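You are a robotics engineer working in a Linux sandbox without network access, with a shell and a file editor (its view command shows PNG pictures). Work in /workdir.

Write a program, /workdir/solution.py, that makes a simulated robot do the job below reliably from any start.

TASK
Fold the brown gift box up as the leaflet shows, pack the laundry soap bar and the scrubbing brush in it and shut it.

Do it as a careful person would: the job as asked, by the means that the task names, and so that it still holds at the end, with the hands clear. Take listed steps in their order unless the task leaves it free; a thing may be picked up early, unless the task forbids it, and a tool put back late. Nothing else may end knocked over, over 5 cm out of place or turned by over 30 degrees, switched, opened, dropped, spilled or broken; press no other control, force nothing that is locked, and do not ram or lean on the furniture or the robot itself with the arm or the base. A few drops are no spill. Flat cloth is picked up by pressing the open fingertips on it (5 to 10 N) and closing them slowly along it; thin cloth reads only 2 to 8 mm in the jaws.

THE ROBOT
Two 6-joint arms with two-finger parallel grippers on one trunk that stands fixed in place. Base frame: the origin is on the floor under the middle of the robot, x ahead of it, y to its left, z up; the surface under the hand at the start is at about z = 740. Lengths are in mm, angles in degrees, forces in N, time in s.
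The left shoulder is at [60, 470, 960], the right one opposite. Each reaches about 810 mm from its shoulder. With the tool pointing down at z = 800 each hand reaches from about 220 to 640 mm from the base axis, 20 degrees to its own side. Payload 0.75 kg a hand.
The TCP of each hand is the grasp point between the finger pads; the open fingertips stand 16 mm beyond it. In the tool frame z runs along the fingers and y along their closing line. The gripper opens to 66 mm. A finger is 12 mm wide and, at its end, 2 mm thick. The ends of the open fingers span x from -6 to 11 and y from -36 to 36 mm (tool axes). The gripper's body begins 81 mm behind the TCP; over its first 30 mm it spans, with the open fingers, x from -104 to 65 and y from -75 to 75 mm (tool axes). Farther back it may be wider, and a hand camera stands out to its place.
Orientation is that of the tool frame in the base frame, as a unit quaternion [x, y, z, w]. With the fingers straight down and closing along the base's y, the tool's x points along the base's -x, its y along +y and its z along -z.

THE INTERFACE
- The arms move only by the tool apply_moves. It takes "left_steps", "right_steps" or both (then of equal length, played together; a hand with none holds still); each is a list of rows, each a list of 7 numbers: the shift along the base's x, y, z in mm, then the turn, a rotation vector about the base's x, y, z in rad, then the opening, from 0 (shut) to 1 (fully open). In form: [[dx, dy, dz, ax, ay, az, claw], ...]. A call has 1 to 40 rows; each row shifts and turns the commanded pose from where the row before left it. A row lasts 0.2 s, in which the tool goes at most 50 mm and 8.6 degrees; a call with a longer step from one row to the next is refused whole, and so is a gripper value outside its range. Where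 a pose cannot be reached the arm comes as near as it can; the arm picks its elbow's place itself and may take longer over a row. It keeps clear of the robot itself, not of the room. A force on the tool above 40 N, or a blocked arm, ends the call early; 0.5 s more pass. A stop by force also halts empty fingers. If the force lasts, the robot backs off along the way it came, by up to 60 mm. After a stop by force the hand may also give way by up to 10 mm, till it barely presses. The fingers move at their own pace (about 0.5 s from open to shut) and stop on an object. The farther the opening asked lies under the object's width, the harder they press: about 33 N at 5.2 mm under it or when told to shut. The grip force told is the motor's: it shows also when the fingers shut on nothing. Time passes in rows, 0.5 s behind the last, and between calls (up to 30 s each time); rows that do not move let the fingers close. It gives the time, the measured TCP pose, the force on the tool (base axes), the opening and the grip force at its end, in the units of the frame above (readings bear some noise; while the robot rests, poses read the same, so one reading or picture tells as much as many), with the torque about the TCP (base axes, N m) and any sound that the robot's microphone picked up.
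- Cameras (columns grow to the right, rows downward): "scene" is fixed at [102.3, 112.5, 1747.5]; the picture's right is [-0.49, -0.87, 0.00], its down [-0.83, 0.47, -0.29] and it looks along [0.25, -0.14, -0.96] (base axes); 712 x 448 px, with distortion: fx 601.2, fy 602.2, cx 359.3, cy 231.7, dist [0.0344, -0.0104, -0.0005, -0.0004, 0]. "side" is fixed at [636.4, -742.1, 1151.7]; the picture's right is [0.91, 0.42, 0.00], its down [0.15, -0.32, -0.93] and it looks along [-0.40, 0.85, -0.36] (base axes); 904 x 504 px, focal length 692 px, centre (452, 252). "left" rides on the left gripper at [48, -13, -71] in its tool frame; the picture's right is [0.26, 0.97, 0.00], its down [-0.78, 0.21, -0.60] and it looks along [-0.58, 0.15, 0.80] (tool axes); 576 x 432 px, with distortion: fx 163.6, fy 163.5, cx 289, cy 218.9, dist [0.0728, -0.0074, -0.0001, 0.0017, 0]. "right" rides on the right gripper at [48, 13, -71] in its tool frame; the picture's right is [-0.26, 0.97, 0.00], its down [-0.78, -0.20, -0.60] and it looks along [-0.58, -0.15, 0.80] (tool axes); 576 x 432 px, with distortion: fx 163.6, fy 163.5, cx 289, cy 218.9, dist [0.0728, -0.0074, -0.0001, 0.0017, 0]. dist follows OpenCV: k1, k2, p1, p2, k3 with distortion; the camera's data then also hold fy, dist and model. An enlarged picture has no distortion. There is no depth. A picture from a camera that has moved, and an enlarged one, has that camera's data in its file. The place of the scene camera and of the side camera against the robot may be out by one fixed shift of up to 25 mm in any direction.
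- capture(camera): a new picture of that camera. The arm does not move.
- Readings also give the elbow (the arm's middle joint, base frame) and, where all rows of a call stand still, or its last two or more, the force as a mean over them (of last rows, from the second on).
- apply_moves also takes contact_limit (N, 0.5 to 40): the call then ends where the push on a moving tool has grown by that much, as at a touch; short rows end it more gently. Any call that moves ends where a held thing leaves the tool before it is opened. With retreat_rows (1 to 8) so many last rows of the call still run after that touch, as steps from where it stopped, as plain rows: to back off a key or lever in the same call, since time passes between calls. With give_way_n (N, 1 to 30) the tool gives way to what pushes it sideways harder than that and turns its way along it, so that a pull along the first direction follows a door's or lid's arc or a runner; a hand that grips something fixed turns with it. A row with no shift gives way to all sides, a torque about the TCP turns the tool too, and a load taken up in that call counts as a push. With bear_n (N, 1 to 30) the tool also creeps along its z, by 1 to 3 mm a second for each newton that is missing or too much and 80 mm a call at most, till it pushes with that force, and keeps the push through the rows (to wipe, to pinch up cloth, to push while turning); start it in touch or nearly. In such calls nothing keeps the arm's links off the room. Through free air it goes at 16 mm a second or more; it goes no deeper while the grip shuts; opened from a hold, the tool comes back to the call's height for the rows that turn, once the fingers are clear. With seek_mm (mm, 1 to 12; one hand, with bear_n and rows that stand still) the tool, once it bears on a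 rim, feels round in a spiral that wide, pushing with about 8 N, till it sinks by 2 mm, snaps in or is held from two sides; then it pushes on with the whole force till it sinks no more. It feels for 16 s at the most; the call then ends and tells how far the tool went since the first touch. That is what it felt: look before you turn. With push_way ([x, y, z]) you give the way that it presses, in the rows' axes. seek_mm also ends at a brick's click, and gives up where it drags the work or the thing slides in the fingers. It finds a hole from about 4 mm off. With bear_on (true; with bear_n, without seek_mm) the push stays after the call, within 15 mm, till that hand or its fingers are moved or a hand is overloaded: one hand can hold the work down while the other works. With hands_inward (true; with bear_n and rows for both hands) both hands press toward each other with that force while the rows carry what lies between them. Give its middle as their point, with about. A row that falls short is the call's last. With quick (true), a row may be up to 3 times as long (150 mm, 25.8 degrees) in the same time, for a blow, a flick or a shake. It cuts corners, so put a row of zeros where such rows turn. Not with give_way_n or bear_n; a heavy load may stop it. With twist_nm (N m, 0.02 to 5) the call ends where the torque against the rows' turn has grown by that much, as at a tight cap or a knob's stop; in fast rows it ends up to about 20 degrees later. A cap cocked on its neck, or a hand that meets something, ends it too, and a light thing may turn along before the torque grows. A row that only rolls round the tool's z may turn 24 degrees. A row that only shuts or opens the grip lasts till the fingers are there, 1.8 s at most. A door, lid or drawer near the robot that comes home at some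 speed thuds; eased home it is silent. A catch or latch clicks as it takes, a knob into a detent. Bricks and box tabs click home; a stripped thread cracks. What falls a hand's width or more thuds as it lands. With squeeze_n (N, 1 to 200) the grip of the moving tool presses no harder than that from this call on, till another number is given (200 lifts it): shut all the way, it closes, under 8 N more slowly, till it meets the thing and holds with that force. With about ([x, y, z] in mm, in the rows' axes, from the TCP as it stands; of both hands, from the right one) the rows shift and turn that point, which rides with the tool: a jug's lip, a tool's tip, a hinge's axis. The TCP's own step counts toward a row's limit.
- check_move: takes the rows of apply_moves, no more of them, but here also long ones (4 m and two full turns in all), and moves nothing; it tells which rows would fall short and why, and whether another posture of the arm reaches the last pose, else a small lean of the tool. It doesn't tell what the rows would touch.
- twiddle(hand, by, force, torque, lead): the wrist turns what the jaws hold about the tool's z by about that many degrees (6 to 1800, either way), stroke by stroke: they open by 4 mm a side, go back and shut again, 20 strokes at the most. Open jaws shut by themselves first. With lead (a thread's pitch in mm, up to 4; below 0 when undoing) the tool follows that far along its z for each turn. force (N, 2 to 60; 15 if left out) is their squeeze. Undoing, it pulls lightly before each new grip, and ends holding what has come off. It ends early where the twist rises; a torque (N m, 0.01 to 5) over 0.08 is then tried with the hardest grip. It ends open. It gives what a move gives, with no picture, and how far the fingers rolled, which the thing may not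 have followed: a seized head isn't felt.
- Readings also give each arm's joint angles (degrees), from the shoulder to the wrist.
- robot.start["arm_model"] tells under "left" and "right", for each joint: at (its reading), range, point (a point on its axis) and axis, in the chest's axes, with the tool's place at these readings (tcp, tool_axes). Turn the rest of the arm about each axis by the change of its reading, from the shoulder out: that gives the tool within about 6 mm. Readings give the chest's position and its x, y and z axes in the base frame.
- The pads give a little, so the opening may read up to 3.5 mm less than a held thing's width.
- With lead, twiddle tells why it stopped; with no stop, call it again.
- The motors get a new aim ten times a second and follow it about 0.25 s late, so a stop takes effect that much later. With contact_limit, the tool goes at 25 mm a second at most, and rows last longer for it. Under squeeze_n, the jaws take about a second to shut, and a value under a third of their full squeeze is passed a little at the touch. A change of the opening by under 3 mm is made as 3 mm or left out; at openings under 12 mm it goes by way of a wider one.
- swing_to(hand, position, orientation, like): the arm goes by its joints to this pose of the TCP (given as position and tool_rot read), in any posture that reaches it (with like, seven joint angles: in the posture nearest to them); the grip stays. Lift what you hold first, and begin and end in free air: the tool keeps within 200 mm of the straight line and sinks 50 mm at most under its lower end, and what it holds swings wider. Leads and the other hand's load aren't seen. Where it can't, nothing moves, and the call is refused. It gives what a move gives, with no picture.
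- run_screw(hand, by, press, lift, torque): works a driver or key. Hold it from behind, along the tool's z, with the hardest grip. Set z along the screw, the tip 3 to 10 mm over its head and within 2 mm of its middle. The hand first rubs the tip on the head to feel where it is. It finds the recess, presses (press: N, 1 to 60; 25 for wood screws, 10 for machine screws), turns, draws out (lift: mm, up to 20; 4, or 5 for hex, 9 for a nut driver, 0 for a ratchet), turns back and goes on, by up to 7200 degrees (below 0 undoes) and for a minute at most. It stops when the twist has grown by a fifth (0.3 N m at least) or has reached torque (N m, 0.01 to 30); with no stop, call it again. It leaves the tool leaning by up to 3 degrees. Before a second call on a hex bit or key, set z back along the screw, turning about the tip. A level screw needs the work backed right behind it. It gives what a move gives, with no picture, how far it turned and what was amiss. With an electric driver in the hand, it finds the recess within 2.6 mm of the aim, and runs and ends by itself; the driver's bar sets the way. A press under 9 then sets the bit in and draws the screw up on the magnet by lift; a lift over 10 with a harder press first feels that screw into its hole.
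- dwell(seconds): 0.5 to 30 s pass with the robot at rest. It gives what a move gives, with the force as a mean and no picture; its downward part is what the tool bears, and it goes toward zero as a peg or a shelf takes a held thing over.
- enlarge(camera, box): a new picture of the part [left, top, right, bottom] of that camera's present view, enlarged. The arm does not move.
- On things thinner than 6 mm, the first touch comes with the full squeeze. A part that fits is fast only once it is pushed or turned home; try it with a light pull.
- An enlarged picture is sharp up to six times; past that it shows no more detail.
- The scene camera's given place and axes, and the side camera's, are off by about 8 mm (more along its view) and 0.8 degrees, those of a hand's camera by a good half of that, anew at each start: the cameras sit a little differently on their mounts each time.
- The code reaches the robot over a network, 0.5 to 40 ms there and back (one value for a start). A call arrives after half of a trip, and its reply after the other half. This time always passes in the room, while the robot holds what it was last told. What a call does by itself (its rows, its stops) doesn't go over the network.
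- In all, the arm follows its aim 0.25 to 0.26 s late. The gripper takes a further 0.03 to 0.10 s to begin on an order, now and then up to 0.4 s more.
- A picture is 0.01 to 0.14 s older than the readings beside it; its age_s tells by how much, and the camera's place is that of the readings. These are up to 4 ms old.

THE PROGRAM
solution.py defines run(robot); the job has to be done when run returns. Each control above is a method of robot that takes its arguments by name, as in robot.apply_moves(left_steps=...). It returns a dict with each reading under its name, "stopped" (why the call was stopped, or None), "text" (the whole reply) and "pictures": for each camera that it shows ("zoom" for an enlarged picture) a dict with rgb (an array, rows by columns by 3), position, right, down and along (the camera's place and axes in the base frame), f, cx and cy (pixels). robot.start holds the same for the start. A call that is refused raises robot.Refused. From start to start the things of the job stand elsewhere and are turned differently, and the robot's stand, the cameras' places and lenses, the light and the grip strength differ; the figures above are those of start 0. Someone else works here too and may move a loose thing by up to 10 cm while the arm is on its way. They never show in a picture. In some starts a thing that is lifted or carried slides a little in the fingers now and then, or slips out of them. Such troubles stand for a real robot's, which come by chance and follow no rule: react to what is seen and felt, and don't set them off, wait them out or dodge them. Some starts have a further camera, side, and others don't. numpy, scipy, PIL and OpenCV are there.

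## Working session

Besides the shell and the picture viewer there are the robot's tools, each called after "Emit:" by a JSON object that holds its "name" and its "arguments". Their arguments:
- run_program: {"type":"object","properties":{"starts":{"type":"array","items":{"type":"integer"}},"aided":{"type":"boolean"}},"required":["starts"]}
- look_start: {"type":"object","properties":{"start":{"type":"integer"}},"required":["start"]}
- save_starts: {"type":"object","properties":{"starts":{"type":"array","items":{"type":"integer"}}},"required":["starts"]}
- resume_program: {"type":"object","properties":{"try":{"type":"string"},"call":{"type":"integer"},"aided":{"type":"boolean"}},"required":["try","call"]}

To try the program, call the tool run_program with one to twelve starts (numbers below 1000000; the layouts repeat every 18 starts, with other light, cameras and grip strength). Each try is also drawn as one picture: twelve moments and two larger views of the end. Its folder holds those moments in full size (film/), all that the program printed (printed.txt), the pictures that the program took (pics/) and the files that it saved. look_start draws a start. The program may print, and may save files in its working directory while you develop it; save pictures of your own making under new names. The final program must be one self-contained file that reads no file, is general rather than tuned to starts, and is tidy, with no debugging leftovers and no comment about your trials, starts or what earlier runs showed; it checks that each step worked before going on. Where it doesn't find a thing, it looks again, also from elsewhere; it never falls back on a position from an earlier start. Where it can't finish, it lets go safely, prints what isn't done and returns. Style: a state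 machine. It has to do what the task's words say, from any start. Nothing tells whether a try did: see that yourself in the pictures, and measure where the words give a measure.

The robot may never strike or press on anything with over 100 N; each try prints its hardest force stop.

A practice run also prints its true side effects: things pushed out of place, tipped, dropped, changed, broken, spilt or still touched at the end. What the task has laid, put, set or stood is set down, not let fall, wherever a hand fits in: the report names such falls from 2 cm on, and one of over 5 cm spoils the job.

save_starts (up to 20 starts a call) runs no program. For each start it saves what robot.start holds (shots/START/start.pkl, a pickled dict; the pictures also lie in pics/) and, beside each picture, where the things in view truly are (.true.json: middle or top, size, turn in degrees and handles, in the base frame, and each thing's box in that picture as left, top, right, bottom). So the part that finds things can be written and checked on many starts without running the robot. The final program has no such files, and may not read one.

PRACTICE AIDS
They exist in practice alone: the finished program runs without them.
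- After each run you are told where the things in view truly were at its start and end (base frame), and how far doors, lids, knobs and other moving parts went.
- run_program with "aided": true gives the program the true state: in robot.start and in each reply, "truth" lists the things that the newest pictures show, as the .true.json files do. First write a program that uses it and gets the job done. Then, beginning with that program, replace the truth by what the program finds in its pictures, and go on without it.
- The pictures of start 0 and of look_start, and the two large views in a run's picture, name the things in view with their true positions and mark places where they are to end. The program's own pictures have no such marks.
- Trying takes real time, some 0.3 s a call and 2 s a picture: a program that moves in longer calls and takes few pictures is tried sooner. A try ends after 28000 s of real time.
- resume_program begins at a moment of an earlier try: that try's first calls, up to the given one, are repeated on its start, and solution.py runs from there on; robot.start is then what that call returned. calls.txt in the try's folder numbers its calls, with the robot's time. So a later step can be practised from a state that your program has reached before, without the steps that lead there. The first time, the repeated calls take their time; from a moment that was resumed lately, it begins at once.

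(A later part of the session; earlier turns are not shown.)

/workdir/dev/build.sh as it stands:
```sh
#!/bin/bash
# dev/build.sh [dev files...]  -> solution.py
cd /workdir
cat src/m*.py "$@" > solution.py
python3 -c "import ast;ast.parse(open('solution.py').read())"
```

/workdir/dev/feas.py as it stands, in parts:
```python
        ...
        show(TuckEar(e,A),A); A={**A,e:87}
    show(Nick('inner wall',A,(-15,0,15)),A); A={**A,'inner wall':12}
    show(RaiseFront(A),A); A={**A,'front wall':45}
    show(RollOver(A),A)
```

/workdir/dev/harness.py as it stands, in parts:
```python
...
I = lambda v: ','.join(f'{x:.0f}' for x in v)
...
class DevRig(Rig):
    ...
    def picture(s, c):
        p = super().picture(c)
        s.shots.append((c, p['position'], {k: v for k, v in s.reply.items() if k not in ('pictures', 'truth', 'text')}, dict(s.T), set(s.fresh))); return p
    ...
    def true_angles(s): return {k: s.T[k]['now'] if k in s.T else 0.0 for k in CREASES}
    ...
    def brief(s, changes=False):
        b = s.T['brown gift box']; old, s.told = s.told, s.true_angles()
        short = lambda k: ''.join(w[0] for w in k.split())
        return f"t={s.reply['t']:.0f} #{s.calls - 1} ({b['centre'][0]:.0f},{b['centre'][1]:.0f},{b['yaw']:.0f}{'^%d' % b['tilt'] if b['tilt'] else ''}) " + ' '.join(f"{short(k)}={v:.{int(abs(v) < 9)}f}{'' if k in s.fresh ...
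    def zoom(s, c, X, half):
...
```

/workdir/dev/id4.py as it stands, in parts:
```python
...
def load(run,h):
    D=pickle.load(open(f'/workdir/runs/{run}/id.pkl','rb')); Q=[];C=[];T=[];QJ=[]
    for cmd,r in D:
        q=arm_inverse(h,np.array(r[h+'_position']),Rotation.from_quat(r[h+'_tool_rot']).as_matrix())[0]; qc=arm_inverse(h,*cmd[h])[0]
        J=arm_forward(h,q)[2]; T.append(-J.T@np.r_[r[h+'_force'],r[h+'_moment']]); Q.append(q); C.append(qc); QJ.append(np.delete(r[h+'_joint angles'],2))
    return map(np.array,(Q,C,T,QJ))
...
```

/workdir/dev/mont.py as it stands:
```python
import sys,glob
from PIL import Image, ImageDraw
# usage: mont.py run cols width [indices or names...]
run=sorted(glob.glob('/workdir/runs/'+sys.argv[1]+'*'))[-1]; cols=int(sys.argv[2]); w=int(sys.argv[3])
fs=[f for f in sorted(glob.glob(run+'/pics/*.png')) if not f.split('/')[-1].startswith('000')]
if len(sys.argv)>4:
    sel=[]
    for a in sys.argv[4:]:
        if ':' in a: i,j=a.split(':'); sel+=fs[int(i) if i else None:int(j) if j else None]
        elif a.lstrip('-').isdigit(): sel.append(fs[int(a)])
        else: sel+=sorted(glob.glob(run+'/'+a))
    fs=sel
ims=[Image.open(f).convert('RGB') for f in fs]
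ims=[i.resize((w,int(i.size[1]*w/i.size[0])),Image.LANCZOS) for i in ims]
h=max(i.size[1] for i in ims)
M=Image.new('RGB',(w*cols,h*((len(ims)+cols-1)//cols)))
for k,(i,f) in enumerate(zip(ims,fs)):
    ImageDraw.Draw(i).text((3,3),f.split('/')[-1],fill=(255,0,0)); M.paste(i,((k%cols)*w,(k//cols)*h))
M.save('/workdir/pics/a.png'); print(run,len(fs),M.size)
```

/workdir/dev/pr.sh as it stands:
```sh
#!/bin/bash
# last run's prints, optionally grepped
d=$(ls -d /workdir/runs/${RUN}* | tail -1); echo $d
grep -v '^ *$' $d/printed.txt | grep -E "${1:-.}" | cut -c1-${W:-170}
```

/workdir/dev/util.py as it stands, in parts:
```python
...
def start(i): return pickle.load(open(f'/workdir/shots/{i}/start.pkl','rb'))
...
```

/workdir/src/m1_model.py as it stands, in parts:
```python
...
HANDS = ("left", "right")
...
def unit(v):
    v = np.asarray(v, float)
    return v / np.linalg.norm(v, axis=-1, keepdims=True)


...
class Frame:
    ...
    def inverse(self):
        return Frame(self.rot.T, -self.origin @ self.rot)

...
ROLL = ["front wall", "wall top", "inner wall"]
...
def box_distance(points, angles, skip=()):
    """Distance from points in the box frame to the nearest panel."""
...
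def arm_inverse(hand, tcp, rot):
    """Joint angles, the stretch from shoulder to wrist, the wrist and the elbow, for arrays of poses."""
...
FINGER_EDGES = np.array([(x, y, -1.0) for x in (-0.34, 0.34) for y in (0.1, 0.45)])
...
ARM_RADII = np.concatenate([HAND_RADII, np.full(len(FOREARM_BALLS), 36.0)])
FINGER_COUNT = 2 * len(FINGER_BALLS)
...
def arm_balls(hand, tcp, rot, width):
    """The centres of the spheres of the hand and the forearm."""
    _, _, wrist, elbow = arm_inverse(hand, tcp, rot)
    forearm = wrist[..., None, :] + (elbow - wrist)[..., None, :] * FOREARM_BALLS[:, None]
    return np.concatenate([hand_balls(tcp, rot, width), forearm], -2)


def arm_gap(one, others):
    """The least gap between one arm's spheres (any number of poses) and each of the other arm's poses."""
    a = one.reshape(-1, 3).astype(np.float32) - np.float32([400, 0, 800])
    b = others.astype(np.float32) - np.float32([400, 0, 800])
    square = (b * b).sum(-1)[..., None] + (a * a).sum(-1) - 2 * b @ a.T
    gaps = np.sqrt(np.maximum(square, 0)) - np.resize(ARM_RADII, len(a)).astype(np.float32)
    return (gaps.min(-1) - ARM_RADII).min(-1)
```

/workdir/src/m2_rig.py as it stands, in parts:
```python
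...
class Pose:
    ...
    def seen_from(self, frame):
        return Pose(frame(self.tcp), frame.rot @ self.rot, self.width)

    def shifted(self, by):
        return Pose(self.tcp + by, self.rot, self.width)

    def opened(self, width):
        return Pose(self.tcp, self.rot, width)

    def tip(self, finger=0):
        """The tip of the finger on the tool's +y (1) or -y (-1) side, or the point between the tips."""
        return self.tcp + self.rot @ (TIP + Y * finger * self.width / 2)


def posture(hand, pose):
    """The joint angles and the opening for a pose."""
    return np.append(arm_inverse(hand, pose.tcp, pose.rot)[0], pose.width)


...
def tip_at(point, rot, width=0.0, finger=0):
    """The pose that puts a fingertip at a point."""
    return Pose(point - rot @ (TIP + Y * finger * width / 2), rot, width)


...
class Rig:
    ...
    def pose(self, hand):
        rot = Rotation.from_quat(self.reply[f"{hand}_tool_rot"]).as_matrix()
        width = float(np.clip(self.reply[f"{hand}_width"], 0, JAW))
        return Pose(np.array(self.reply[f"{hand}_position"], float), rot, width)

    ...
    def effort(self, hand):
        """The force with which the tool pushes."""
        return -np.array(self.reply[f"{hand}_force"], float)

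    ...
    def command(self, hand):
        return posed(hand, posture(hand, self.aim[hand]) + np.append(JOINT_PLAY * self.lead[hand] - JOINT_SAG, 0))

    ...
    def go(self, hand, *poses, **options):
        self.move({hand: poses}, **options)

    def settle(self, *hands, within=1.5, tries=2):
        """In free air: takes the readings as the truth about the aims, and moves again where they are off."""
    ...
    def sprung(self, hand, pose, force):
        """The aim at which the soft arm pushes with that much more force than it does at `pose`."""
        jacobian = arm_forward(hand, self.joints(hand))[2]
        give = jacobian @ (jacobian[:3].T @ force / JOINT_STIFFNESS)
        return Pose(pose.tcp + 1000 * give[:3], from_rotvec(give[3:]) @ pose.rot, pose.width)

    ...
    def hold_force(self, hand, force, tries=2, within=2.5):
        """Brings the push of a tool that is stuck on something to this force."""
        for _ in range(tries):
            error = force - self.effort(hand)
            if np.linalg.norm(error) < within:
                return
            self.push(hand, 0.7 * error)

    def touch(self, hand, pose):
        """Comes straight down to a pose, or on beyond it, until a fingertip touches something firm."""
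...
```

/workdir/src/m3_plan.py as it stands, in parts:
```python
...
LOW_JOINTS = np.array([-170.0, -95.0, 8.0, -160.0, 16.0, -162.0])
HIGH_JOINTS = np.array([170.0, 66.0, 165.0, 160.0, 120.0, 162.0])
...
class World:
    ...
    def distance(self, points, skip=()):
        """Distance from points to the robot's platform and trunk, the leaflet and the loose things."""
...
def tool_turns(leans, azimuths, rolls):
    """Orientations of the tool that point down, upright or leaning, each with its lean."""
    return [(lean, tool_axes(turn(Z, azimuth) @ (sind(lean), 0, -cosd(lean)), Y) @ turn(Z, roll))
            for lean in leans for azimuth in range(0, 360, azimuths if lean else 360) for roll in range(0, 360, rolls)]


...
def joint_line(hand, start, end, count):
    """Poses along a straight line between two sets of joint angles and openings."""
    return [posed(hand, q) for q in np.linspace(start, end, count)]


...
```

```bash
cd /workdir; W=130 dev/pr.sh | sed -e 's/ t=[0-9]*//; s/^ *//' | grep -v "^level" | head -105
```

```text
/workdir/runs/039_start15
NOTE taken
== StandSide left side left cost 1.6 z 3,0,-10 tip -114,30,49 anchor 20,-100,3 0,0,-10
lag [-7.  2. -4.] tip -100,30,48 F 4,-3,-2 A -5,-5,-26 #16 (391,61,-17) ls=84 lfe=86 lbe=85 rs=70 rfe=83 rbe=86
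lag [-3.  1. -1.] tip -96,30,48 F 4,-3,-2 A -5,-5,-26 #17 (391,61,-17) ls=89
lag [ 4. -1.  1.] tip -93,30,47 F 10,-5,-4 A -5,-5,-26 #18 (391,61,-17) ls=92
done #25 (391,62,-17) ls=84 lfe=86 lbe=85 rs=70 rfe=83 rbe=86
== Slide 345,60,9 cpu 9
done #44 (340,62,3) ls=84 lfe=86 lbe=85? rs=70? rfe=82 rbe=86
== StandSide right side left cost 1.2 z -3,-4,-9 tip 113,32,49 anchor -45,0,3 0,3,-10
lag [9. 7. 2.] tip 98,24,43 F -8,5,3 A 5,3,-25 #56 (341,63,3) rs=88
lag [3. 3. 1.] tip 95,27,46 F -9,6,5 A 4,3,-24 #57 (341,63,3) rs=92
lag [-3. -1.  0.] tip 93,31,47 F -13,7,5 A 5,1,-26 #58 (339,64,4) 
done #65 (340,65,4) ls=84 lfe=86 lbe=85 rs=79 rfe=82 rbe=86
== StandSide right side left cost 1.3 z -3,-4,-9 tip 113,32,49 anchor -45,0,3 0,3,-10
lag [10.  8.  1.] tip 96,23,44 F -8,4,2 A 4,-0,-31 #76 (342,70,4) rs=92
lag [2. 3. 0.] tip 96,27,47 F -10,7,4 A 5,1,-30 #77 (341,70,4) 
lag [-4. -2. -0.] tip 94,31,48 F -13,9,5 A 4,1,-31 #78 (340,71,5) 
done #85 (340,71,5) ls=84 lfe=86 lbe=85 rs=82 rfe=82 rbe=86
== Nick inner wall right cost 1.0 z 2,1,-10 tip 14,-169,3
pinched 46.8 tip 13,-187,2 F 2,2,-20 A 3,-1,2 #98 (341,69,5) 
pinched 59.3 tip 8,-185,1 F 2,4,-25 A 3,-0,2 #108 (341,71,5) 
bent 58.9 tip 5,-184,6 F 1,2,-21 A 3,-1,2 #109 (341,71,5) iw=4.7
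bent 58.5 tip 4,-182,11 F -0,0,-22 A 3,-0,2 #110 (341,71,5) wt=3.6 iw=9
bent 16.8 tip -4,-158,5 F -4,-9,-18 A 4,-0,2 #111 (337,53,4) wt=0.1 iw=0.0
done #117 (336,52,4) ls=84 lfe=86 lbe=85 rs=82 rfe=82 rbe=86
== Nick inner wall right cost 0.6 z 0,1,-10 tip 0,-169,3
pinched 49.9 tip -0,-186,1 F -1,1,-17 A 0,1,-2 #129 (336,51,4) 
pinched 61.6 tip -2,-185,-0 F 1,5,-23 A 1,0,-2 #140 (336,52,4) 
bent 61.2 tip -4,-183,5 F 1,4,-23 A -1,-0,-2 #141 (336,52,4) wt=3.7 iw=3.5
bent 60.8 tip -5,-182,11 F 0,3,-24 A 0,1,-2 #142 (336,52,4) wt=7.5 iw=7.4
bent 60.8 tip -7,-180,16 F -1,0,-24 A 0,1,-3 #143 (336,52,4) wt=11 iw=11
bent 58.9 tip -9,-178,21 F -2,-0,-23 A -0,0,-2 #144 (336,52,4) wt=13 iw=16
bent 58.9 tip -10,-176,25 F -3,-1,-25 A -1,1,-2 #145 (336,51,4) iw=22
done #151 (337,53,4) iw=4.4 ls=84 lfe=86 lbe=85 rs=82 rfe=82 rbe=86
== Nick inner wall right cost 0.6 z 0,1,-10 tip 0,-169,3
pinched 47.6 tip 0,-185,1 F -2,-1,-20 A 3,0,3 #164 (336,52,4) 
pinched 62.0 tip 0,-184,0 F -1,3,-27 A 3,-1,3 #174 (337,53,4) 
bent 62.0 tip -1,-183,6 F 1,4,-21 A 3,0,3 #175 (337,53,4) wt=2.3 iw=8.8
bent 61.6 tip -3,-181,11 F -0,2,-22 A 3,-1,3 #176 (337,53,4) wt=6.0 iw=13
bent 59.7 tip -4,-179,16 F -4,-4,-22 A 4,-0,4 #177 (337,53,4) wt=9 iw=17
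bent 56.9 tip -5,-177,21 F -2,-0,-24 A 3,-0,4 #178 (337,53,4) wt=10 iw=23
bent 56.6 tip -6,-176,25 F -2,-0,-26 A 2,-0,4 #179 (338,52,3) wt=9 iw=31
done #185 (338,52,3) iw=9 ls=84 lfe=86 lbe=85 rs=82 rfe=82 rbe=86
== RaiseFront front wall right cost 1.2 z 0,4,-9 tip -20,-198,10 anchor -25,45,3 -2,-1,-10
lag [-1. -0.  0.] tip -20,-193,4 F 6,13,-4 A -2,-4,-30 #196 (340,49,4) iw=8.3
lag [-0. -3. -3.] tip -19,-183,29 F 0,6,3 A -0,-5,-33 #197 (340,49,4) fw=1.2 wt=8.8 iw=24
lag [ 2. -2.  0.] tip -22,-167,60 F -2,1,5 A -1,-4,-32 #198 (340,49,4) fw=18 wt=10 iw=24
lag [4. 1. 2.] tip -24,-142,87 F -0,1,5 A -1,-4,-31 #199 (340,49,4) fw=34 wt=11
lag [2. 0. 1.] tip -22,-108,104 F 4,6,-0 A -1,-3,-30 #200 (340,49,4) fw=57 wt=8.8 iw=22
lag [-1.  0.  1.] tip -19,-73,109 F 4,5,-2 A -1,-3,-31 #201 (340,49,4) fw=78 wt=8.2 iw=21 lfe=88 rs=81 rfe=87
done #208 (340,49,4) fw=36 wt=1.3 iw=12 ls=84 lfe=86 lbe=85 rs=81 rfe=83 rbe=86
== RollOver inner wall right cost 2.3 z 0,4,-9 tip 0,-203,51 anchor 0,120,3 0,0,-10
lag [-2. -4. -2.] tip 3,-164,75 F 3,4,-2 A 0,-3,-28 #218 (340,48,4) fw=53 wt=5.1 iw=17
lag [ 0. -2. -1.] tip 0,-112,84 F 4,6,-1 A 0,-3,-28 #219 (340,48,4) fw=81 lfe=88 rfe=88
lag [ 5. -5.  0.] tip -5,-96,80 F 2,7,-2 A -0,-5,-28 #220 (340,48,4) fw=91 wt=8.9 iw=20 lfe=92 rfe=91
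lag [ 5. -3.  2.] tip -5,-84,69 F 4,6,-4 A 0,-3,-26 #221 (340,48,4) fw=92 wt=25 iw=30 lfe=102 rfe=98
lag [4. 2. 4.] tip -4,-81,51 F 7,5,-8 A -0,-4,-25 #222 (340,48,4) wt=38 iw=52 lfe=100 rfe=96
lag [ 0.  2. -1.] tip -1,-79,42 F 6,7,-15 A -1,-3,-26 #223 (340,48,4) wt=27 iw=80 lfe=96 rfe=94
lag [-1. -4. -5.] tip 2,-73,35 F 4,5,-12 A 0,-3,-29 #224 (340,48,4) wt=26 iw=88 lfe=95 rs=82 rfe=93
lag [ 1. -8. -9.] tip -0,-70,35 F 4,4,-17 A 0,-2,-25 #225 (340,48,4) iw=94 lfe=93
lag [  3. -10. -12.] tip -2,-68,34 F 4,2,-20 A 1,-2,-25 #226 (340,48,4) wt=26 iw=102 lfe=92 rs=83 rfe=92
lag [  5. -12. -14.] tip -4,-68,33 F 5,1,-24 A 0,-3,-26 #227 (340,48,4) fw=89 wt=30 iw=106 ls=84 lfe=90 rs=84 rfe=89
lag [  6. -15. -13.] tip -5,-68,30 F 3,-3,-21 A -0,-3,-27 #228 (340,48,4) wt=36 iw=110 ls=85 rs=85
w 25.0 15.9 tip -5,-68,30 F 3,3,-1 A 1,-5,-28 #230 (340,48,4) wt=41 iw=114 ls=86 rs=86
w 21.4 16.9 tip -5,-68,30 F -1,-1,-2 A -0,-3,-28 #231 (340,48,4) wt=43 iw=116
w 14.8 14.1 tip -5,-67,29 F 1,2,-9 A 0,-4,-26 #232 (340,48,4) fw=90 wt=46 iw=122 ls=87 rs=87
open tip -11,-84,74 F -2,-12,12 A 1,1,-30 #234 (335,45,2^21) wt=46 bw=13 l=7.8
done #240 (342,35,5) fw=51 wt=22 iw=70 ls=85 lfe=86 lbe=85 rs=87 rfe=84 rbe=85
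== RollOver inner wall right cost 2.0 z 0,4,-9 tip 0,-107,59 anchor 0,120,3 0,0,-10
lag [ 3. -6. -1.] tip -2,-113,76 F -0,0,4 A -0,-6,-26 #250 (342,35,5) fw=49 wt=23
lag [ 3. -4. -0.] tip -2,-110,84 F -1,-0,4 A 1,-5,-27 #251 (342,35,5) 
lag [ 8. -6.  2.] tip -8,-94,79 F 4,3,-2 A 1,-5,-26 #252 (342,35,5) 
lag [3. 2. 6.] tip -4,-88,65 F 4,4,-3 A 0,-5,-24 #253 (342,35,5) wt=26 iw=84
lag [ 3. -1. -8.] tip -3,-77,63 F 10,8,-20 A 0,-4,-22 #254 (342,35,5) fw=58 wt=32 iw=88 ls=90 lfe=103 rs=90 rfe=98
NOTE stops so far: 1, the hardest at 43 N
NOTE stopped in row 2 (right hand): the force on the tool passed its limit at 43 N (the readings are from after the stop); the 
in path], most=10, note=job.note)
~~~~~~~~~~^^^^^^^^^^^^^^^^^^^^^^^^^^^^^^^^^^^^^^^^^^^^^^^^^^^^^^^^^^^^^^^^^^^^^^^^^^^^^^^^^^^^^^^^^^^^^^^^
File "solution.py", line 417, in follow
self.go(hand, self.sprung(hand, pose, force + extra), step=step)
~~~~~~~^^^^^^^^^^^^^^^^^^^^^^^^^^^^^^^^^^^^^^^^^^^^^^^^^^^^^^^^^
File "solution.py", line 385, in go
self.move({hand: poses}, **options)
~~~~~~~~~^^^^^^^^^^^^^^^^^^^^^^^^^^
File "solution.py", line 382, in move
raise Trouble(reply["stopped"])
<run_path>.Trouble: stopped in row 2 (right hand): the force on the tool passed its limit at 43 N (the readings are from after the
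END #255 (346,36,6) fw=56 wt=32 iw=88 ls=89 lfe=95 lbe=85 rs=90 rfe=90 rbe=85
```

```bash
cd /workdir; python3 - <<'E'
import pickle
L=pickle.load(open('runs/039_start15/log.pkl','rb'))
for i,(c,r) in enumerate(L):
    if 'left_position' in r and (172<i<184 or 214<i<236): print(i,r['t'],r['right_width'],r['right_grasp_force'],end=' | ')
E
python3 dev/mont.py 039 2 700 'pics/*zoom.png'
```

```text
173 485.2 62.0 11.8 | 174 486.4 61.6 10.5 | 175 488.0 59.7 11.2 | 176 489.6 56.9 11.5 | 177 490.8 56.6 10.7 | 178 492.1 61.6 0.1 | 179 493.3 65.5 0.0 | 180 494.3 65.5 0.1 | 215 527.4 40.6 0.0 | 216 529.1 40.2 0.0 | 217 530.7 40.2 0.0 | 218 531.6 42.9 0.1 | 219 532.7 45.6 0.3 | 220 533.6 49.1 0.4 | 221 534.6 49.5 1.1 | 222 535.5 49.5 0.9 | 223 536.2 45.2 1.5 | 224 537.5 39.8 7.2 | 225 538.3 35.5 18.0 | 226 539.7 30.4 17.9 | 227 541.0 25.0 15.9 | 228 541.7 21.4 16.9 | 229 542.9 14.8 14.1 | 230 544.9 42.5 5.2 | 231 545.8 39.8 0.1 | 232 547.1 39.8 0.0 | 233 548.1 39.8 0.0 | /workdir/runs/039_start15 4 (1400, 780)
```

View /workdir/pics/a.png

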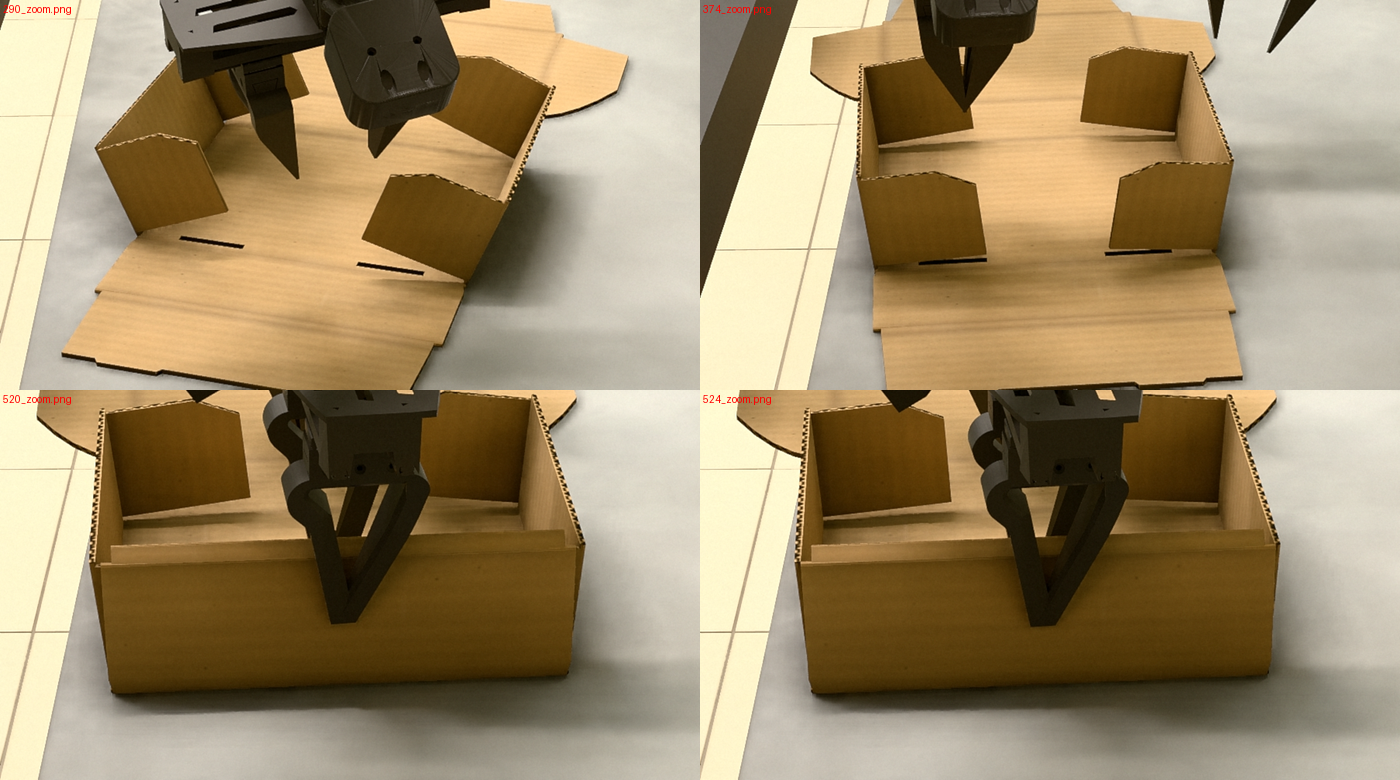

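```bash
cd /workdir; python3 - <<'E'
import pickle,glob
L=pickle.load(open('runs/039_start15/log.pkl','rb'))
print([(r['left_width'],r['left_grasp_force']) for c,r in L[210:230:3] if 'left_position' in r])
print([(r['right_width'],r['right_grasp_force']) for c,r in L[10:90:8] if 'left_position' in r])
print(L[229][1]['text'])
for run in ('035_start3','035_start15'):
    L=pickle.load(open(f'runs/{run}/log.pkl','rb'))
    print(sorted({(r['right_grasp_force']) for c,r in L if 'left_position' in r})[-3:],sorted({(r['left_grasp_force']) for c,r in L if 'left_position' in r})[-3:])
s=pickle.load(open('shots/15/start.pkl','rb')); print(s.keys()); print(s['text'][:300])
E
```

```text
[(0.0, 14.5), (0.0, 14.9), (0.0, 14.5), (0.0, 14.6), (0.0, 13.9), (0.0, 14.5)]
[(0.0, 15.9), (0.0, 15.7), (0.0, 16.1), (0.0, 16.2), (0.0, 16.3), (0.0, 15.6), (0.0, 16.0), (0.0, 15.8)]
t: 542.9
left_position: [333.6, 170.6, 759.5]
left_tool_rot: [-0.416, 0.91, -0.002, -0.001]
left_force: [-0.5, 3.5, 25.5]
left_moment: [0.11, 0.28, -0.09]
left_width: 0.0
left_grasp_force: 14.6
left_joint angles: [47.5, 31.5, 0.0, 107.3, 0.4, 41.2, 96.2]
left_elbow: [200.0, 317.0, 1185.1]
right_position: [342.0, -10.9, 785.5]
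right_tool_rot: [-0.032, 0.999, 0.013, 0.003]
right_force: [-1.1, -2.3, 8.7]
right_moment: [-0.02, -0.02, -0.19]
right_width: 14.8
right_grasp_force: 14.1
right_joint angles: [58.2, 48.3, 0.0, 67.4, 0.6, 62.8, 54.2]
right_elbow: [198.9, -246.0, 1115.0]
right joints allow a turn about the tool's z of: [120.0, -220.0]
chest position: [-0.3, -0.0, 959.9]
chest axes: [[1.0, 0.0, 0.0005], [0.0, 1.0, 0.0002], [-0.0005, -0.0002, 1.0]]
[26.2, 26.3, 26.5] [26.0, 26.1, 26.2]
[16.2, 16.4, 16.5] [16.2, 16.3, 16.5]
dict_keys(['stopped', 'text', 't', 'left_position', 'left_tool_rot', 'left_force', 'left_moment', 'left_width', 'left_grasp_force', 'left_joint angles', 'left_elbow', 'right_position', 'right_tool_rot', 'right_force', 'right_moment', 'right_width', 'right_grasp_force', 'right_joint angles', 'right_elbow', 'chest position', 'chest axes', 'pictures', 'arm_model'])
t: 0.0
left_position: [338.3, 100.5, 993.6]
left_tool_rot: [0.003, 1.0, 0.007, -0.004]
left_force: [-0.5, -0.5, 0.2]
left_moment: [0.01, 0.02, 0.0]
left_width: 65.9
left_grasp_force: 0.0
left_joint angles: [53.0, 21.8, 0.0, 72.7, 0.0, 86.5, 52.7]
left_elbow: [160.1, 336.8, 1217.1]
right_position: [3
```

```bash
cd /workdir
grep -n "542.9" runs/039*/calls.txt; cat > dev/t4.py <<'E'

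def main(job):
    rig = job.rig; h = 'right'; B = job.world.box; inv = B.inverse()
    def note(tag): print(tag, 'w', rig.pose(h).width, rig.reply[h + '_grasp_force'], 'tip', I(inv(rig.pose(h).tip())), 'F', I(inv.rot @ rig.effort(h)), 'A', I(inv.rot @ rig.effort('left')), rig.brief(True), {k: round(rig.true_angles()[k], 1) for k in ROLL})
    def step(tag, d=(0, 0, 0), w=0, n=3):
        p = rig.aim[h].shifted(B.rot @ np.array(d, float)).opened(w); rig.go(h, *[p] * n, step=4, stuck=True); note(tag)
    note('start'); step('shut', n=6)
    for i in range(4): step('down', (0, 0, -5), n=1)
    rig.zoom('side', B([0, -70, 30]), 110)
    step('in', (0, 6, 0)); step('out', (0, -12, 0)); step('mid', (0, 6, 0))
    for w in (14, 18): step('ease', (0, 0, 0), w=w)
    step('deeper', (0, 0, -6), w=18); step('shut', n=6); step('wait', n=6)
    rig.zoom('side', B([0, -70, 30]), 110); rig.picture('right')
    for w in (16, 25, 40): step('open', w=w)
E
dev/build.sh dev/harness.py dev/t4.py
```

```text
481:481 542.9 s apply_moves
```

Emit:
{"name": "resume_program", "arguments": {"try": "039_start15", "call": 481, "aided": true}}

```text
start 15: the program ran to its end; ended at 565 s after 22 calls; force stops 0; side effects: gift box inner is still touched; gift box back is still touched; picture: runs/040_start15/film.png
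truly, at the start (base frame, mm): brown gift box middle [398.0, 58.0, 741.0], turned 38.0 degrees; laundry soap bar middle [357.0, -330.0, 754.0], turned 12.0 degrees; brown gift box inside top [397.0, 60.0, 743.0], turned 38.0 degrees; scrubbing brush middle [336.0, -225.0, 755.0], turned 8.0 degrees; brown gift box back wall middle [333.0, 141.0, 741.0], turned to -0.0 degrees (shut 90.0, open 0.0); brown gift box left back ear middle [240.0, 65.0, 741.0], turned to 0.0 degrees (shut 90.0, open 0.0); brown gift box left side middle [303.0, -16.0, 741.0], turned to 0.0 degrees (shut 90.0, open 0.0); brown gift box lid middle [271.0, 220.0, 741.0], turned to -0.0 degrees (shut 90.0, open 0.0); brown gift box right back ear middle [429.0, 213.0, 741.0], turned to 0.0 degrees (shut 90.0, open 0.0); brown gift box right side middle [493.0, 133.0, 741.0], turned to -0.0 degrees (shut 90.0, open 0.0); brown gift box left lid wing middle [184.0, 156.0, 741.0], turned to 0.0 degrees (shut 90.0, open 0.0); brown gift box left front ear middle [367.0, -96.0, 741.0], turned to -0.0 degrees (shut 90.0, open 0.0); brown gift box front wall middle [463.0, -24.0, 741.0], turned to -0.0 degrees (shut 90.0, open 0.0); brown gift box right lid wing middle [355.0, 290.0, 741.0], turned to 0.0 degrees (shut 90.0, open 0.0); brown gift box wall top middle [483.0, -50.0, 741.0], turned to -0.0 degrees (shut 90.0, open 0.0); brown gift box right front ear middle [556.0, 52.0, 741.0], turned to -0.0 degrees (shut 90.0, open 0.0)
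truly, at the end (base frame, mm): brown gift box middle [342.0, 49.0, 741.0], turned 4.0 degrees; laundry soap bar middle [357.0, -330.0, 754.0], turned 12.0 degrees; brown gift box inside top [342.0, 51.0, 743.0], turned 4.0 degrees; scrubbing brush middle [336.0, -225.0, 755.0], turned 8.0 degrees; brown gift box front wall middle [348.0, -28.0, 770.0], turned to 88.8 degrees (shut 90.0, open 0.0); brown gift box inner wall middle [347.0, -12.0, 778.0], turned to 107.9 degrees (shut 90.0, open 0.0); brown gift box back wall middle [334.0, 154.0, 741.0], turned to -0.0 degrees (shut 90.0, open 0.0); brown gift box wall top middle [348.0, -26.0, 801.0], turned to 48.4 degrees (shut 90.0, open 0.0); brown gift box right front ear middle [411.0, -20.0, 771.0], turned to 89.5 degrees (shut 90.0, open 0.0); brown gift box left front ear middle [285.0, -29.0, 771.0], turned to 89.5 degrees (shut 90.0, open 0.0); brown gift box right back ear middle [400.0, 129.0, 771.0], turned to 85.7 degrees (shut 90.0, open 0.0); brown gift box left back ear middle [273.0, 120.0, 771.0], turned to 84.9 degrees (shut 90.0, open 0.0); brown gift box lid middle [327.0, 254.0, 742.0], turned to 0.2 degrees (shut 90.0, open 0.0); brown gift box right side middle [435.0, 56.0, 770.0], turned to 87.9 degrees (shut 90.0, open 0.0); brown gift box left side middle [250.0, 42.0, 770.0], turned to 87.8 degrees (shut 90.0, open 0.0); brown gift box right lid wing middle [435.0, 265.0, 742.0], turned to 0.1 degrees (shut 90.0, open 0.0)
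truly, parts that move: brown gift box back wall turns from 90 (shut) to 0 (open) degrees: -0 at the start, -0 to 0.1 on the way, -0 at the end; brown gift box left back ear turns from 90 (shut) to 0 (open) degrees: 0 at the start, 0 to 85.4 on the way, 84.9 at the end; brown gift box left side turns from 90 (shut) to 0 (open) degrees: 0 at the start, 0 to 92 on the way, 87.8 at the end; brown gift box lid turns from 90 (shut) to 0 (open) degrees: -0 at the start, -0 to 0.2 on the way, 0.2 at the end; brown gift box right back ear turns from 90 (shut) to 0 (open) degrees: 0 at the start, 0 to 85.8 on the way, 85.7 at the end; brown gift box right side turns from 90 (shut) to 0 (open) degrees: -0 at the start, -0 to 92 on the way, 87.9 at the end; brown gift box left lid wing turns from 90 (shut) to 0 (open) degrees: 0 at the start, 0 to 0.1 on the way, 0.1 at the end; brown gift box left front ear turns from 90 (shut) to 0 (open) degrees: -0 at the start, -0 to 102.4 on the way, 89.5 at the end
```

```bash
cd /workdir; W=200 dev/pr.sh | sed -e "s/ t=[0-9]*//; s/^ *//; s/'front wall'/f/; s/'wall top'/t/; s/'inner wall'/i/"; python3 dev/mont.py 040 3 560 'pics/*zoom.png' 'pics/5*right.png'
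```

```text
/workdir/runs/040_start15
start w 14.8 13.7 tip -4,-58,30 F 2,3,-8 A -0,-3,-25 #2 (340,48,4) fw=90 wt=47 iw=122 ls=87 lfe=90 lbe=85 rs=87 rfe=90 rbe=86 {f: 90.4, t: 46.6, i: 122.3}
shut w 10.9 19.6 tip -4,-60,29 F 7,9,-6 A 0,-3,-26 #3 (341,48,4) wt=53 iw=123 {f: 90.5, t: 52.8, i: 123.1}
down w 9.8 17.0 tip -3,-61,29 F 7,11,-9 A -0,-4,-26 #4 (341,48,4) wt=56 iw=122 {f: 90.5, t: 56.2, i: 121.9}
down w 9.4 16.5 tip -3,-61,29 F 7,12,-15 A -0,-5,-25 #5 (341,48,4) wt=58 iw=121 {f: 90.5, t: 58.0, i: 121.0}
down w 9.4 16.9 tip -2,-61,28 F 12,16,-24 A 0,-3,-25 #6 (341,48,4) wt=59 iw=120 {f: 90.5, t: 59.2, i: 120.2}
down w 9.4 16.6 tip -1,-61,25 F 10,15,-23 A -0,-4,-25 #7 (342,48,4) wt=60 iw=120 {f: 90.5, t: 60.0, i: 119.5}
in w 9.0 16.2 tip 2,-60,21 F 13,23,-21 A 0,-7,-31 #10 (342,49,4)  {f: 90.4, t: 60.2, i: 119.3}
out w 9.0 15.3 tip 3,-60,21 F -1,-1,-15 A 1,-6,-30 #11 (342,49,4)  {f: 90.4, t: 60.3, i: 119.2}
mid w 9.0 15.5 tip 3,-60,21 F 9,14,-15 A 1,-5,-27 #12 (342,49,4)  {f: 90.4, t: 60.4, i: 119.2}
ease w 14.8 3.3 tip -0,-58,15 F 4,8,-6 A 0,-4,-28 #13 (342,49,4) wt=54 {f: 90.4, t: 53.5, i: 119.8}
ease w 18.3 0.8 tip -1,-57,13 F 3,7,-4 A 0,-4,-27 #14 (342,49,4) wt=53 iw=117 {f: 89.9, t: 52.8, i: 117.1}
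deeper w 18.7 1.8 tip -1,-56,8 F 3,5,-5 A 0,-5,-26 #15 (342,49,4) iw=118 {f: 90.0, t: 52.3, i: 118.1}
shut w 9.0 20.3 tip -0,-60,7 F 2,5,-7 A -0,-4,-29 #16 (342,49,4) wt=59 iw=120 {f: 90.5, t: 59.1, i: 120.4}
wait w 9.0 19.9 tip -0,-60,7 F 3,4,-7 A 0,-5,-28 #17 (342,49,4)  {f: 90.5, t: 59.4, i: 120.1}
open w 16.8 1.7 tip -2,-57,7 F 2,5,-3 A 1,-5,-26 #20 (342,49,4) wt=55 iw=118 {f: 90.0, t: 54.6, i: 117.6}
open w 25.0 0.6 tip -3,-56,7 F 4,5,-3 A 0,-4,-27 #21 (342,49,4) wt=52 iw=114 {f: 89.6, t: 51.9, i: 114.2}
open w 40.2 0.4 tip -4,-55,7 F 0,-0,-2 A 0,-4,-26 #22 (342,49,4) fw=89 wt=48 iw=108 {f: 88.8, t: 48.4, i: 107.9}
END #22 (342,49,4) fw=89 wt=48 iw=108 ls=88 lfe=90 lbe=85 rs=88 rfe=90 rbe=86
/workdir/runs/040_start15 3 (1680, 420)
```

View /workdir/pics/a.png

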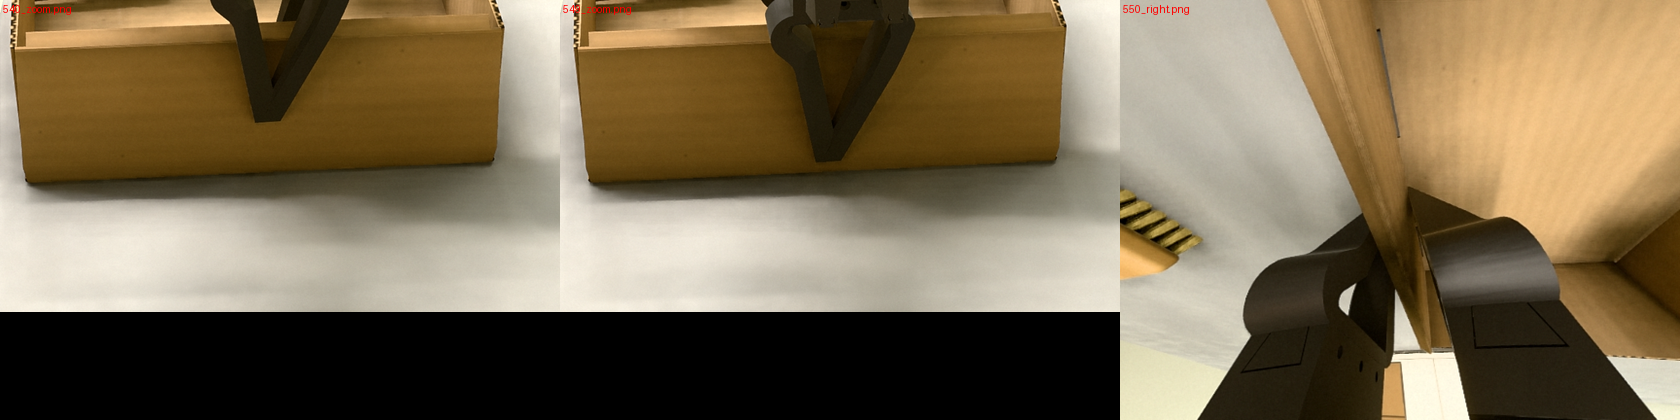

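```bash
cd /workdir
grep -E "^wait" runs/040*/printed.txt | cut -c1-90; tail -12 runs/040*/calls.txt | head -8; cat > dev/t4.py <<'E'

def main(job):
    rig = job.rig; h = 'right'; B = job.world.box; inv = B.inverse(); w = job.world
    for k in HANDS: rig.aim[k] = rig.aim[k].opened(0)
    def note(tag): print(tag, 'w', rig.pose(h).width, 'L tip', inv(rig.pose('left').tip()), 'FL', I(inv.rot @ rig.effort('left')), 'FR', I(inv.rot @ rig.effort(h)), rig.brief(True), [round(rig.true_angles()[k], 1) for k in ROLL])
    mine = arm_balls(h, rig.pose(h).tcp, rig.pose(h).rot, 9); best = None
    for lean, rot in tool_turns((35, 42, 48), 10, 10):
        edges = np.vstack([FINGER_EDGES, FINGER_EDGES * (1, -1, 1)]) @ rot.T
        slope = (edges[:, 2] / np.maximum(edges[:, 1], 1e-3)).min()
        if slope > 0.62: continue
        e = edges[np.argmin(edges[:, 2] / np.maximum(edges[:, 1], 1e-3))]
        p = tip_at(np.array([-72, -71, 66]) - unit(e) * 16, rot).seen_from(B); q, st, _, _ = arm_inverse('left', p.tcp, p.rot)
        if st > 580 or (q < LOW_JOINTS).any() or (q > HIGH_JOINTS).any(): continue
        b = arm_balls('left', p.tcp, p.rot, 0)
        room = min((box_distance(inv(b), w.angles) - ARM_RADII)[FINGER_COUNT:].min(), (w.distance(b) - ARM_RADII).min(), arm_gap(mine, b[None])[0] - 5)
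        if best is None or room > best[0]: best = (room, p, slope, lean, q)
    room, p, slope, lean, q = best; print(room, slope, lean, q, inv.rot @ p.rot[:, 2])
    here = rig.pose('left').opened(0); rig.aim['left'] = rig.sprung('left', here, rig.effort('left')); rig.sent['left'] = rig.command('left')
    rig.go('left', here, here.shifted(Z * 110), step=15); rig.settle('left', tries=0)
    start = posture('left', rig.aim['left']); back = p.shifted(Z * 30 - p.rot[:, 2] * 40)
    rig.go('left', *joint_line('left', start, posture('left', back), 20), p.shifted(Z * 22), step=20); rig.settle('left'); note('hover')
    rig.touch('left', p.shifted(Z * 4)); note('touch'); rig.zoom('side', B([-20, -70, 40]), 110)
    for f in (8, 13, 18, 23, 28, 32):
        rig.hold_force('left', -Z * f, tries=1, within=0); note(f)
    rig.zoom('side', B([-20, -70, 40]), 110)
    for wd in (12, 15, 0): rig.go(h, *[rig.aim[h].opened(wd)] * 3, stuck=True); note(f'grip {wd}')
    here = rig.pose('left').opened(0); rig.go('left', here, here.shifted(Z * 25), step=10); note('off')
    for wd in (16, 25, 40): rig.go(h, *[rig.aim[h].opened(wd)] * 3, stuck=True); note(f'open {wd}')
E
dev/build.sh dev/harness.py dev/t4.py
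```

```text
wait w 9.0 19.9 tip -0,-60,7 F 3,4,-7 A 0,-5,-28 t=561 #17 (342,49,4)  {'front wall': 90.5
492 551.9 s apply_moves
493 553.3 s apply_moves
494 554.4 s apply_moves
495 555.5 s apply_moves
496 557.0 s apply_moves
497 559.2 s apply_moves
498 560.9 s apply_moves
499 560.9 s enlarge
```

Emit:
{"name": "resume_program", "arguments": {"try": "040_start15", "call": 498, "aided": true}}

```text
start 15: the program ran to its end; ended at 569 s after 4 calls; force stops 0; side effects: gift box front is still touched; gift box inner is still touched; picture: runs/041_start15/film.png
truly, at the start (base frame, mm): brown gift box middle [398.0, 58.0, 741.0], turned 38.0 degrees; laundry soap bar middle [357.0, -330.0, 754.0], turned 12.0 degrees; brown gift box inside top [397.0, 60.0, 743.0], turned 38.0 degrees; scrubbing brush middle [336.0, -225.0, 755.0], turned 8.0 degrees; brown gift box back wall middle [333.0, 141.0, 741.0], turned to -0.0 degrees (shut 90.0, open 0.0); brown gift box left back ear middle [240.0, 65.0, 741.0], turned to 0.0 degrees (shut 90.0, open 0.0); brown gift box left side middle [303.0, -16.0, 741.0], turned to 0.0 degrees (shut 90.0, open 0.0); brown gift box lid middle [271.0, 220.0, 741.0], turned to -0.0 degrees (shut 90.0, open 0.0); brown gift box right back ear middle [429.0, 213.0, 741.0], turned to 0.0 degrees (shut 90.0, open 0.0); brown gift box right side middle [493.0, 133.0, 741.0], turned to -0.0 degrees (shut 90.0, open 0.0); brown gift box left lid wing middle [184.0, 156.0, 741.0], turned to 0.0 degrees (shut 90.0, open 0.0); brown gift box left front ear middle [367.0, -96.0, 741.0], turned to -0.0 degrees (shut 90.0, open 0.0); brown gift box front wall middle [463.0, -24.0, 741.0], turned to -0.0 degrees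 (shut 90.0, open 0.0); brown gift box right lid wing middle [355.0, 290.0, 741.0], turned to 0.0 degrees (shut 90.0, open 0.0); brown gift box wall top middle [483.0, -50.0, 741.0], turned to -0.0 degrees (shut 90.0, open 0.0); brown gift box right front ear middle [556.0, 52.0, 741.0], turned to -0.0 degrees (shut 90.0, open 0.0)
truly, at the end (base frame, mm): brown gift box middle [353.0, 32.0, 741.0], turned 11.0 degrees; laundry soap bar middle [357.0, -330.0, 754.0], turned 12.0 degrees; brown gift box inside top [352.0, 34.0, 743.0], turned 11.0 degrees; scrubbing brush middle [336.0, -225.0, 755.0], turned 8.0 degrees; brown gift box front wall middle [368.0, -43.0, 770.0], turned to 90.4 degrees (shut 90.0, open 0.0); brown gift box inner wall middle [367.0, -37.0, 774.0], turned to 119.0 degrees (shut 90.0, open 0.0); brown gift box wall top middle [367.0, -40.0, 800.0], turned to 60.5 degrees (shut 90.0, open 0.0); brown gift box left back ear middle [276.0, 94.0, 771.0], turned to 84.9 degrees (shut 90.0, open 0.0); brown gift box right side middle [443.0, 50.0, 770.0], turned to 88.0 degrees (shut 90.0, open 0.0); brown gift box left side middle [262.0, 14.0, 770.0], turned to 88.0 degrees (shut 90.0, open 0.0); brown gift box right back ear middle [400.0, 118.0, 771.0], turned to 85.7 degrees (shut 90.0, open 0.0); brown gift box back wall middle [332.0, 135.0, 742.0], turned to 0.0 degrees (shut 90.0, open 0.0); brown gift box lid middle [312.0, 233.0, 741.0], turned to -0.0 degrees (shut 90.0, open 0.0); brown gift box left lid wing middle [205.0, 215.0, 742.0], turned to 0.1 degrees (shut 90.0, open 0.0); brown gift box right lid wing middle [418.0, 258.0, 742.0], turned to 0.1 degrees (shut 90.0, open 0.0); brown gift box lid flap middle [294.0, 327.0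, 742.0], turned to 0.0 degrees (shut 90.0, open 0.0)
truly, parts that move: brown gift box back wall turns from 90 (shut) to 0 (open) degrees: -0 at the start, -0 to -0 on the way, 0 at the end; brown gift box left back ear turns from 90 (shut) to 0 (open) degrees: 0 at the start, 0 to 84.9 on the way, 84.9 at the end; brown gift box left side turns from 90 (shut) to 0 (open) degrees: 0 at the start, 0 to 88 on the way, 88 at the end; brown gift box lid turns from 90 (shut) to 0 (open) degrees: -0 at the start, -0 to 0.2 on the way, -0 at the end; brown gift box right back ear turns from 90 (shut) to 0 (open) degrees: 0 at the start, 0 to 85.7 on the way, 85.7 at the end; brown gift box right side turns from 90 (shut) to 0 (open) degrees: -0 at the start, -0 to 88 on the way, 88 at the end; brown gift box left lid wing turns from 90 (shut) to 0 (open) degrees: 0 at the start, 0 to 0.1 on the way, 0.1 at the end; brown gift box left front ear turns from 90 (shut) to 0 (open) degrees: -0 at the start, -0 to -0 on the way, -0 at the end
```

```bash
cd /workdir; W=200 dev/pr.sh | sed -e "s/ t=[0-9]*//; s/^ *//"
```

```text
/workdir/runs/041_start15
-1.3988723754882812 0.43375986889677964 48 [ 77.3  35.9 101.6 -85.4  29.5 114.4] [ 0.6 -0.5 -0.7]
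NOTE stops so far: 1
NOTE stopped in row 21 (left hand): the arm was blocked (hand on the other arm); the commanded pose is now the measured one
l last):
File "solution.py", line 1299, in run
try: main(job)
~~~~^^^^^
File "solution.py", line 1324, in main
rig.go('left', *joint_line('left', start, posture('left', back), 20), p.shifted(Z * 22), step=20); rig.settle('left'); note('hover')
~~~~~~^^^^^^^^^^^^^^^^^^^^^^^^^^^^^^^^^^^^^^^^^^^^^^^^^^^^^^^^^^^^^^^^^^^^^^^^^^^^^^^^^^^^^^^^^^^
File "solution.py", line 385, in go
self.move({hand: poses}, **options)
~~~~~~~~~^^^^^^^^^^^^^^^^^^^^^^^^^^
File "solution.py", line 382, in move
raise Trouble(reply["stopped"])
<run_path>.Trouble: stopped in row 21 (left hand): the arm was blocked (hand on the other arm); the commanded pose is now the measured one
END #4 (353,32,11) fw=90 wt=60 iw=119 ls=88 lbe=85 rs=88 rbe=86
```

```bash
cd /workdir; python3 - <<'E'
s=open('dev/t4.py').read()
s=s.replace("    mine = arm_balls(h,","""    rig.go(h, *[rig.aim[h].opened(22)] * 3, stuck=True); rig.go(h, rig.aim[h].shifted(B.rot @ (55, -3, 6)), step=12); rig.go(h, *[rig.aim[h].opened(0)] * 5, stuck=True); note('moved')
    mine = arm_balls(h,""")
s=s.replace("np.array([-72, -71, 66])","np.array([-62, -71, 64])")
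s=s.replace("""    rig.go('left', *joint_line('left', start, posture('left', back), 20), p.shifted(Z * 22), step=20);""","""    gap = lambda poses: min(arm_gap(mine, arm_balls('left', x.tcp, x.rot, 0)[None])[0] for x in poses)
    for via in (back, back.shifted(np.array([-30, 60, 40])), back.shifted(np.array([-30, 120, 60]))):
        way = joint_line('left', start, posture('left', via), 20) + joint_line('left', posture('left', via), posture('left', back), 6); print('gap', gap(way))
        if gap(way) > 25: break
    rig.go('left', *way, p.shifted(Z * 22), step=20);""")
open('dev/t4.py','w').write(s)
E
dev/build.sh dev/harness.py dev/t4.py
```

```text
(no output)
```

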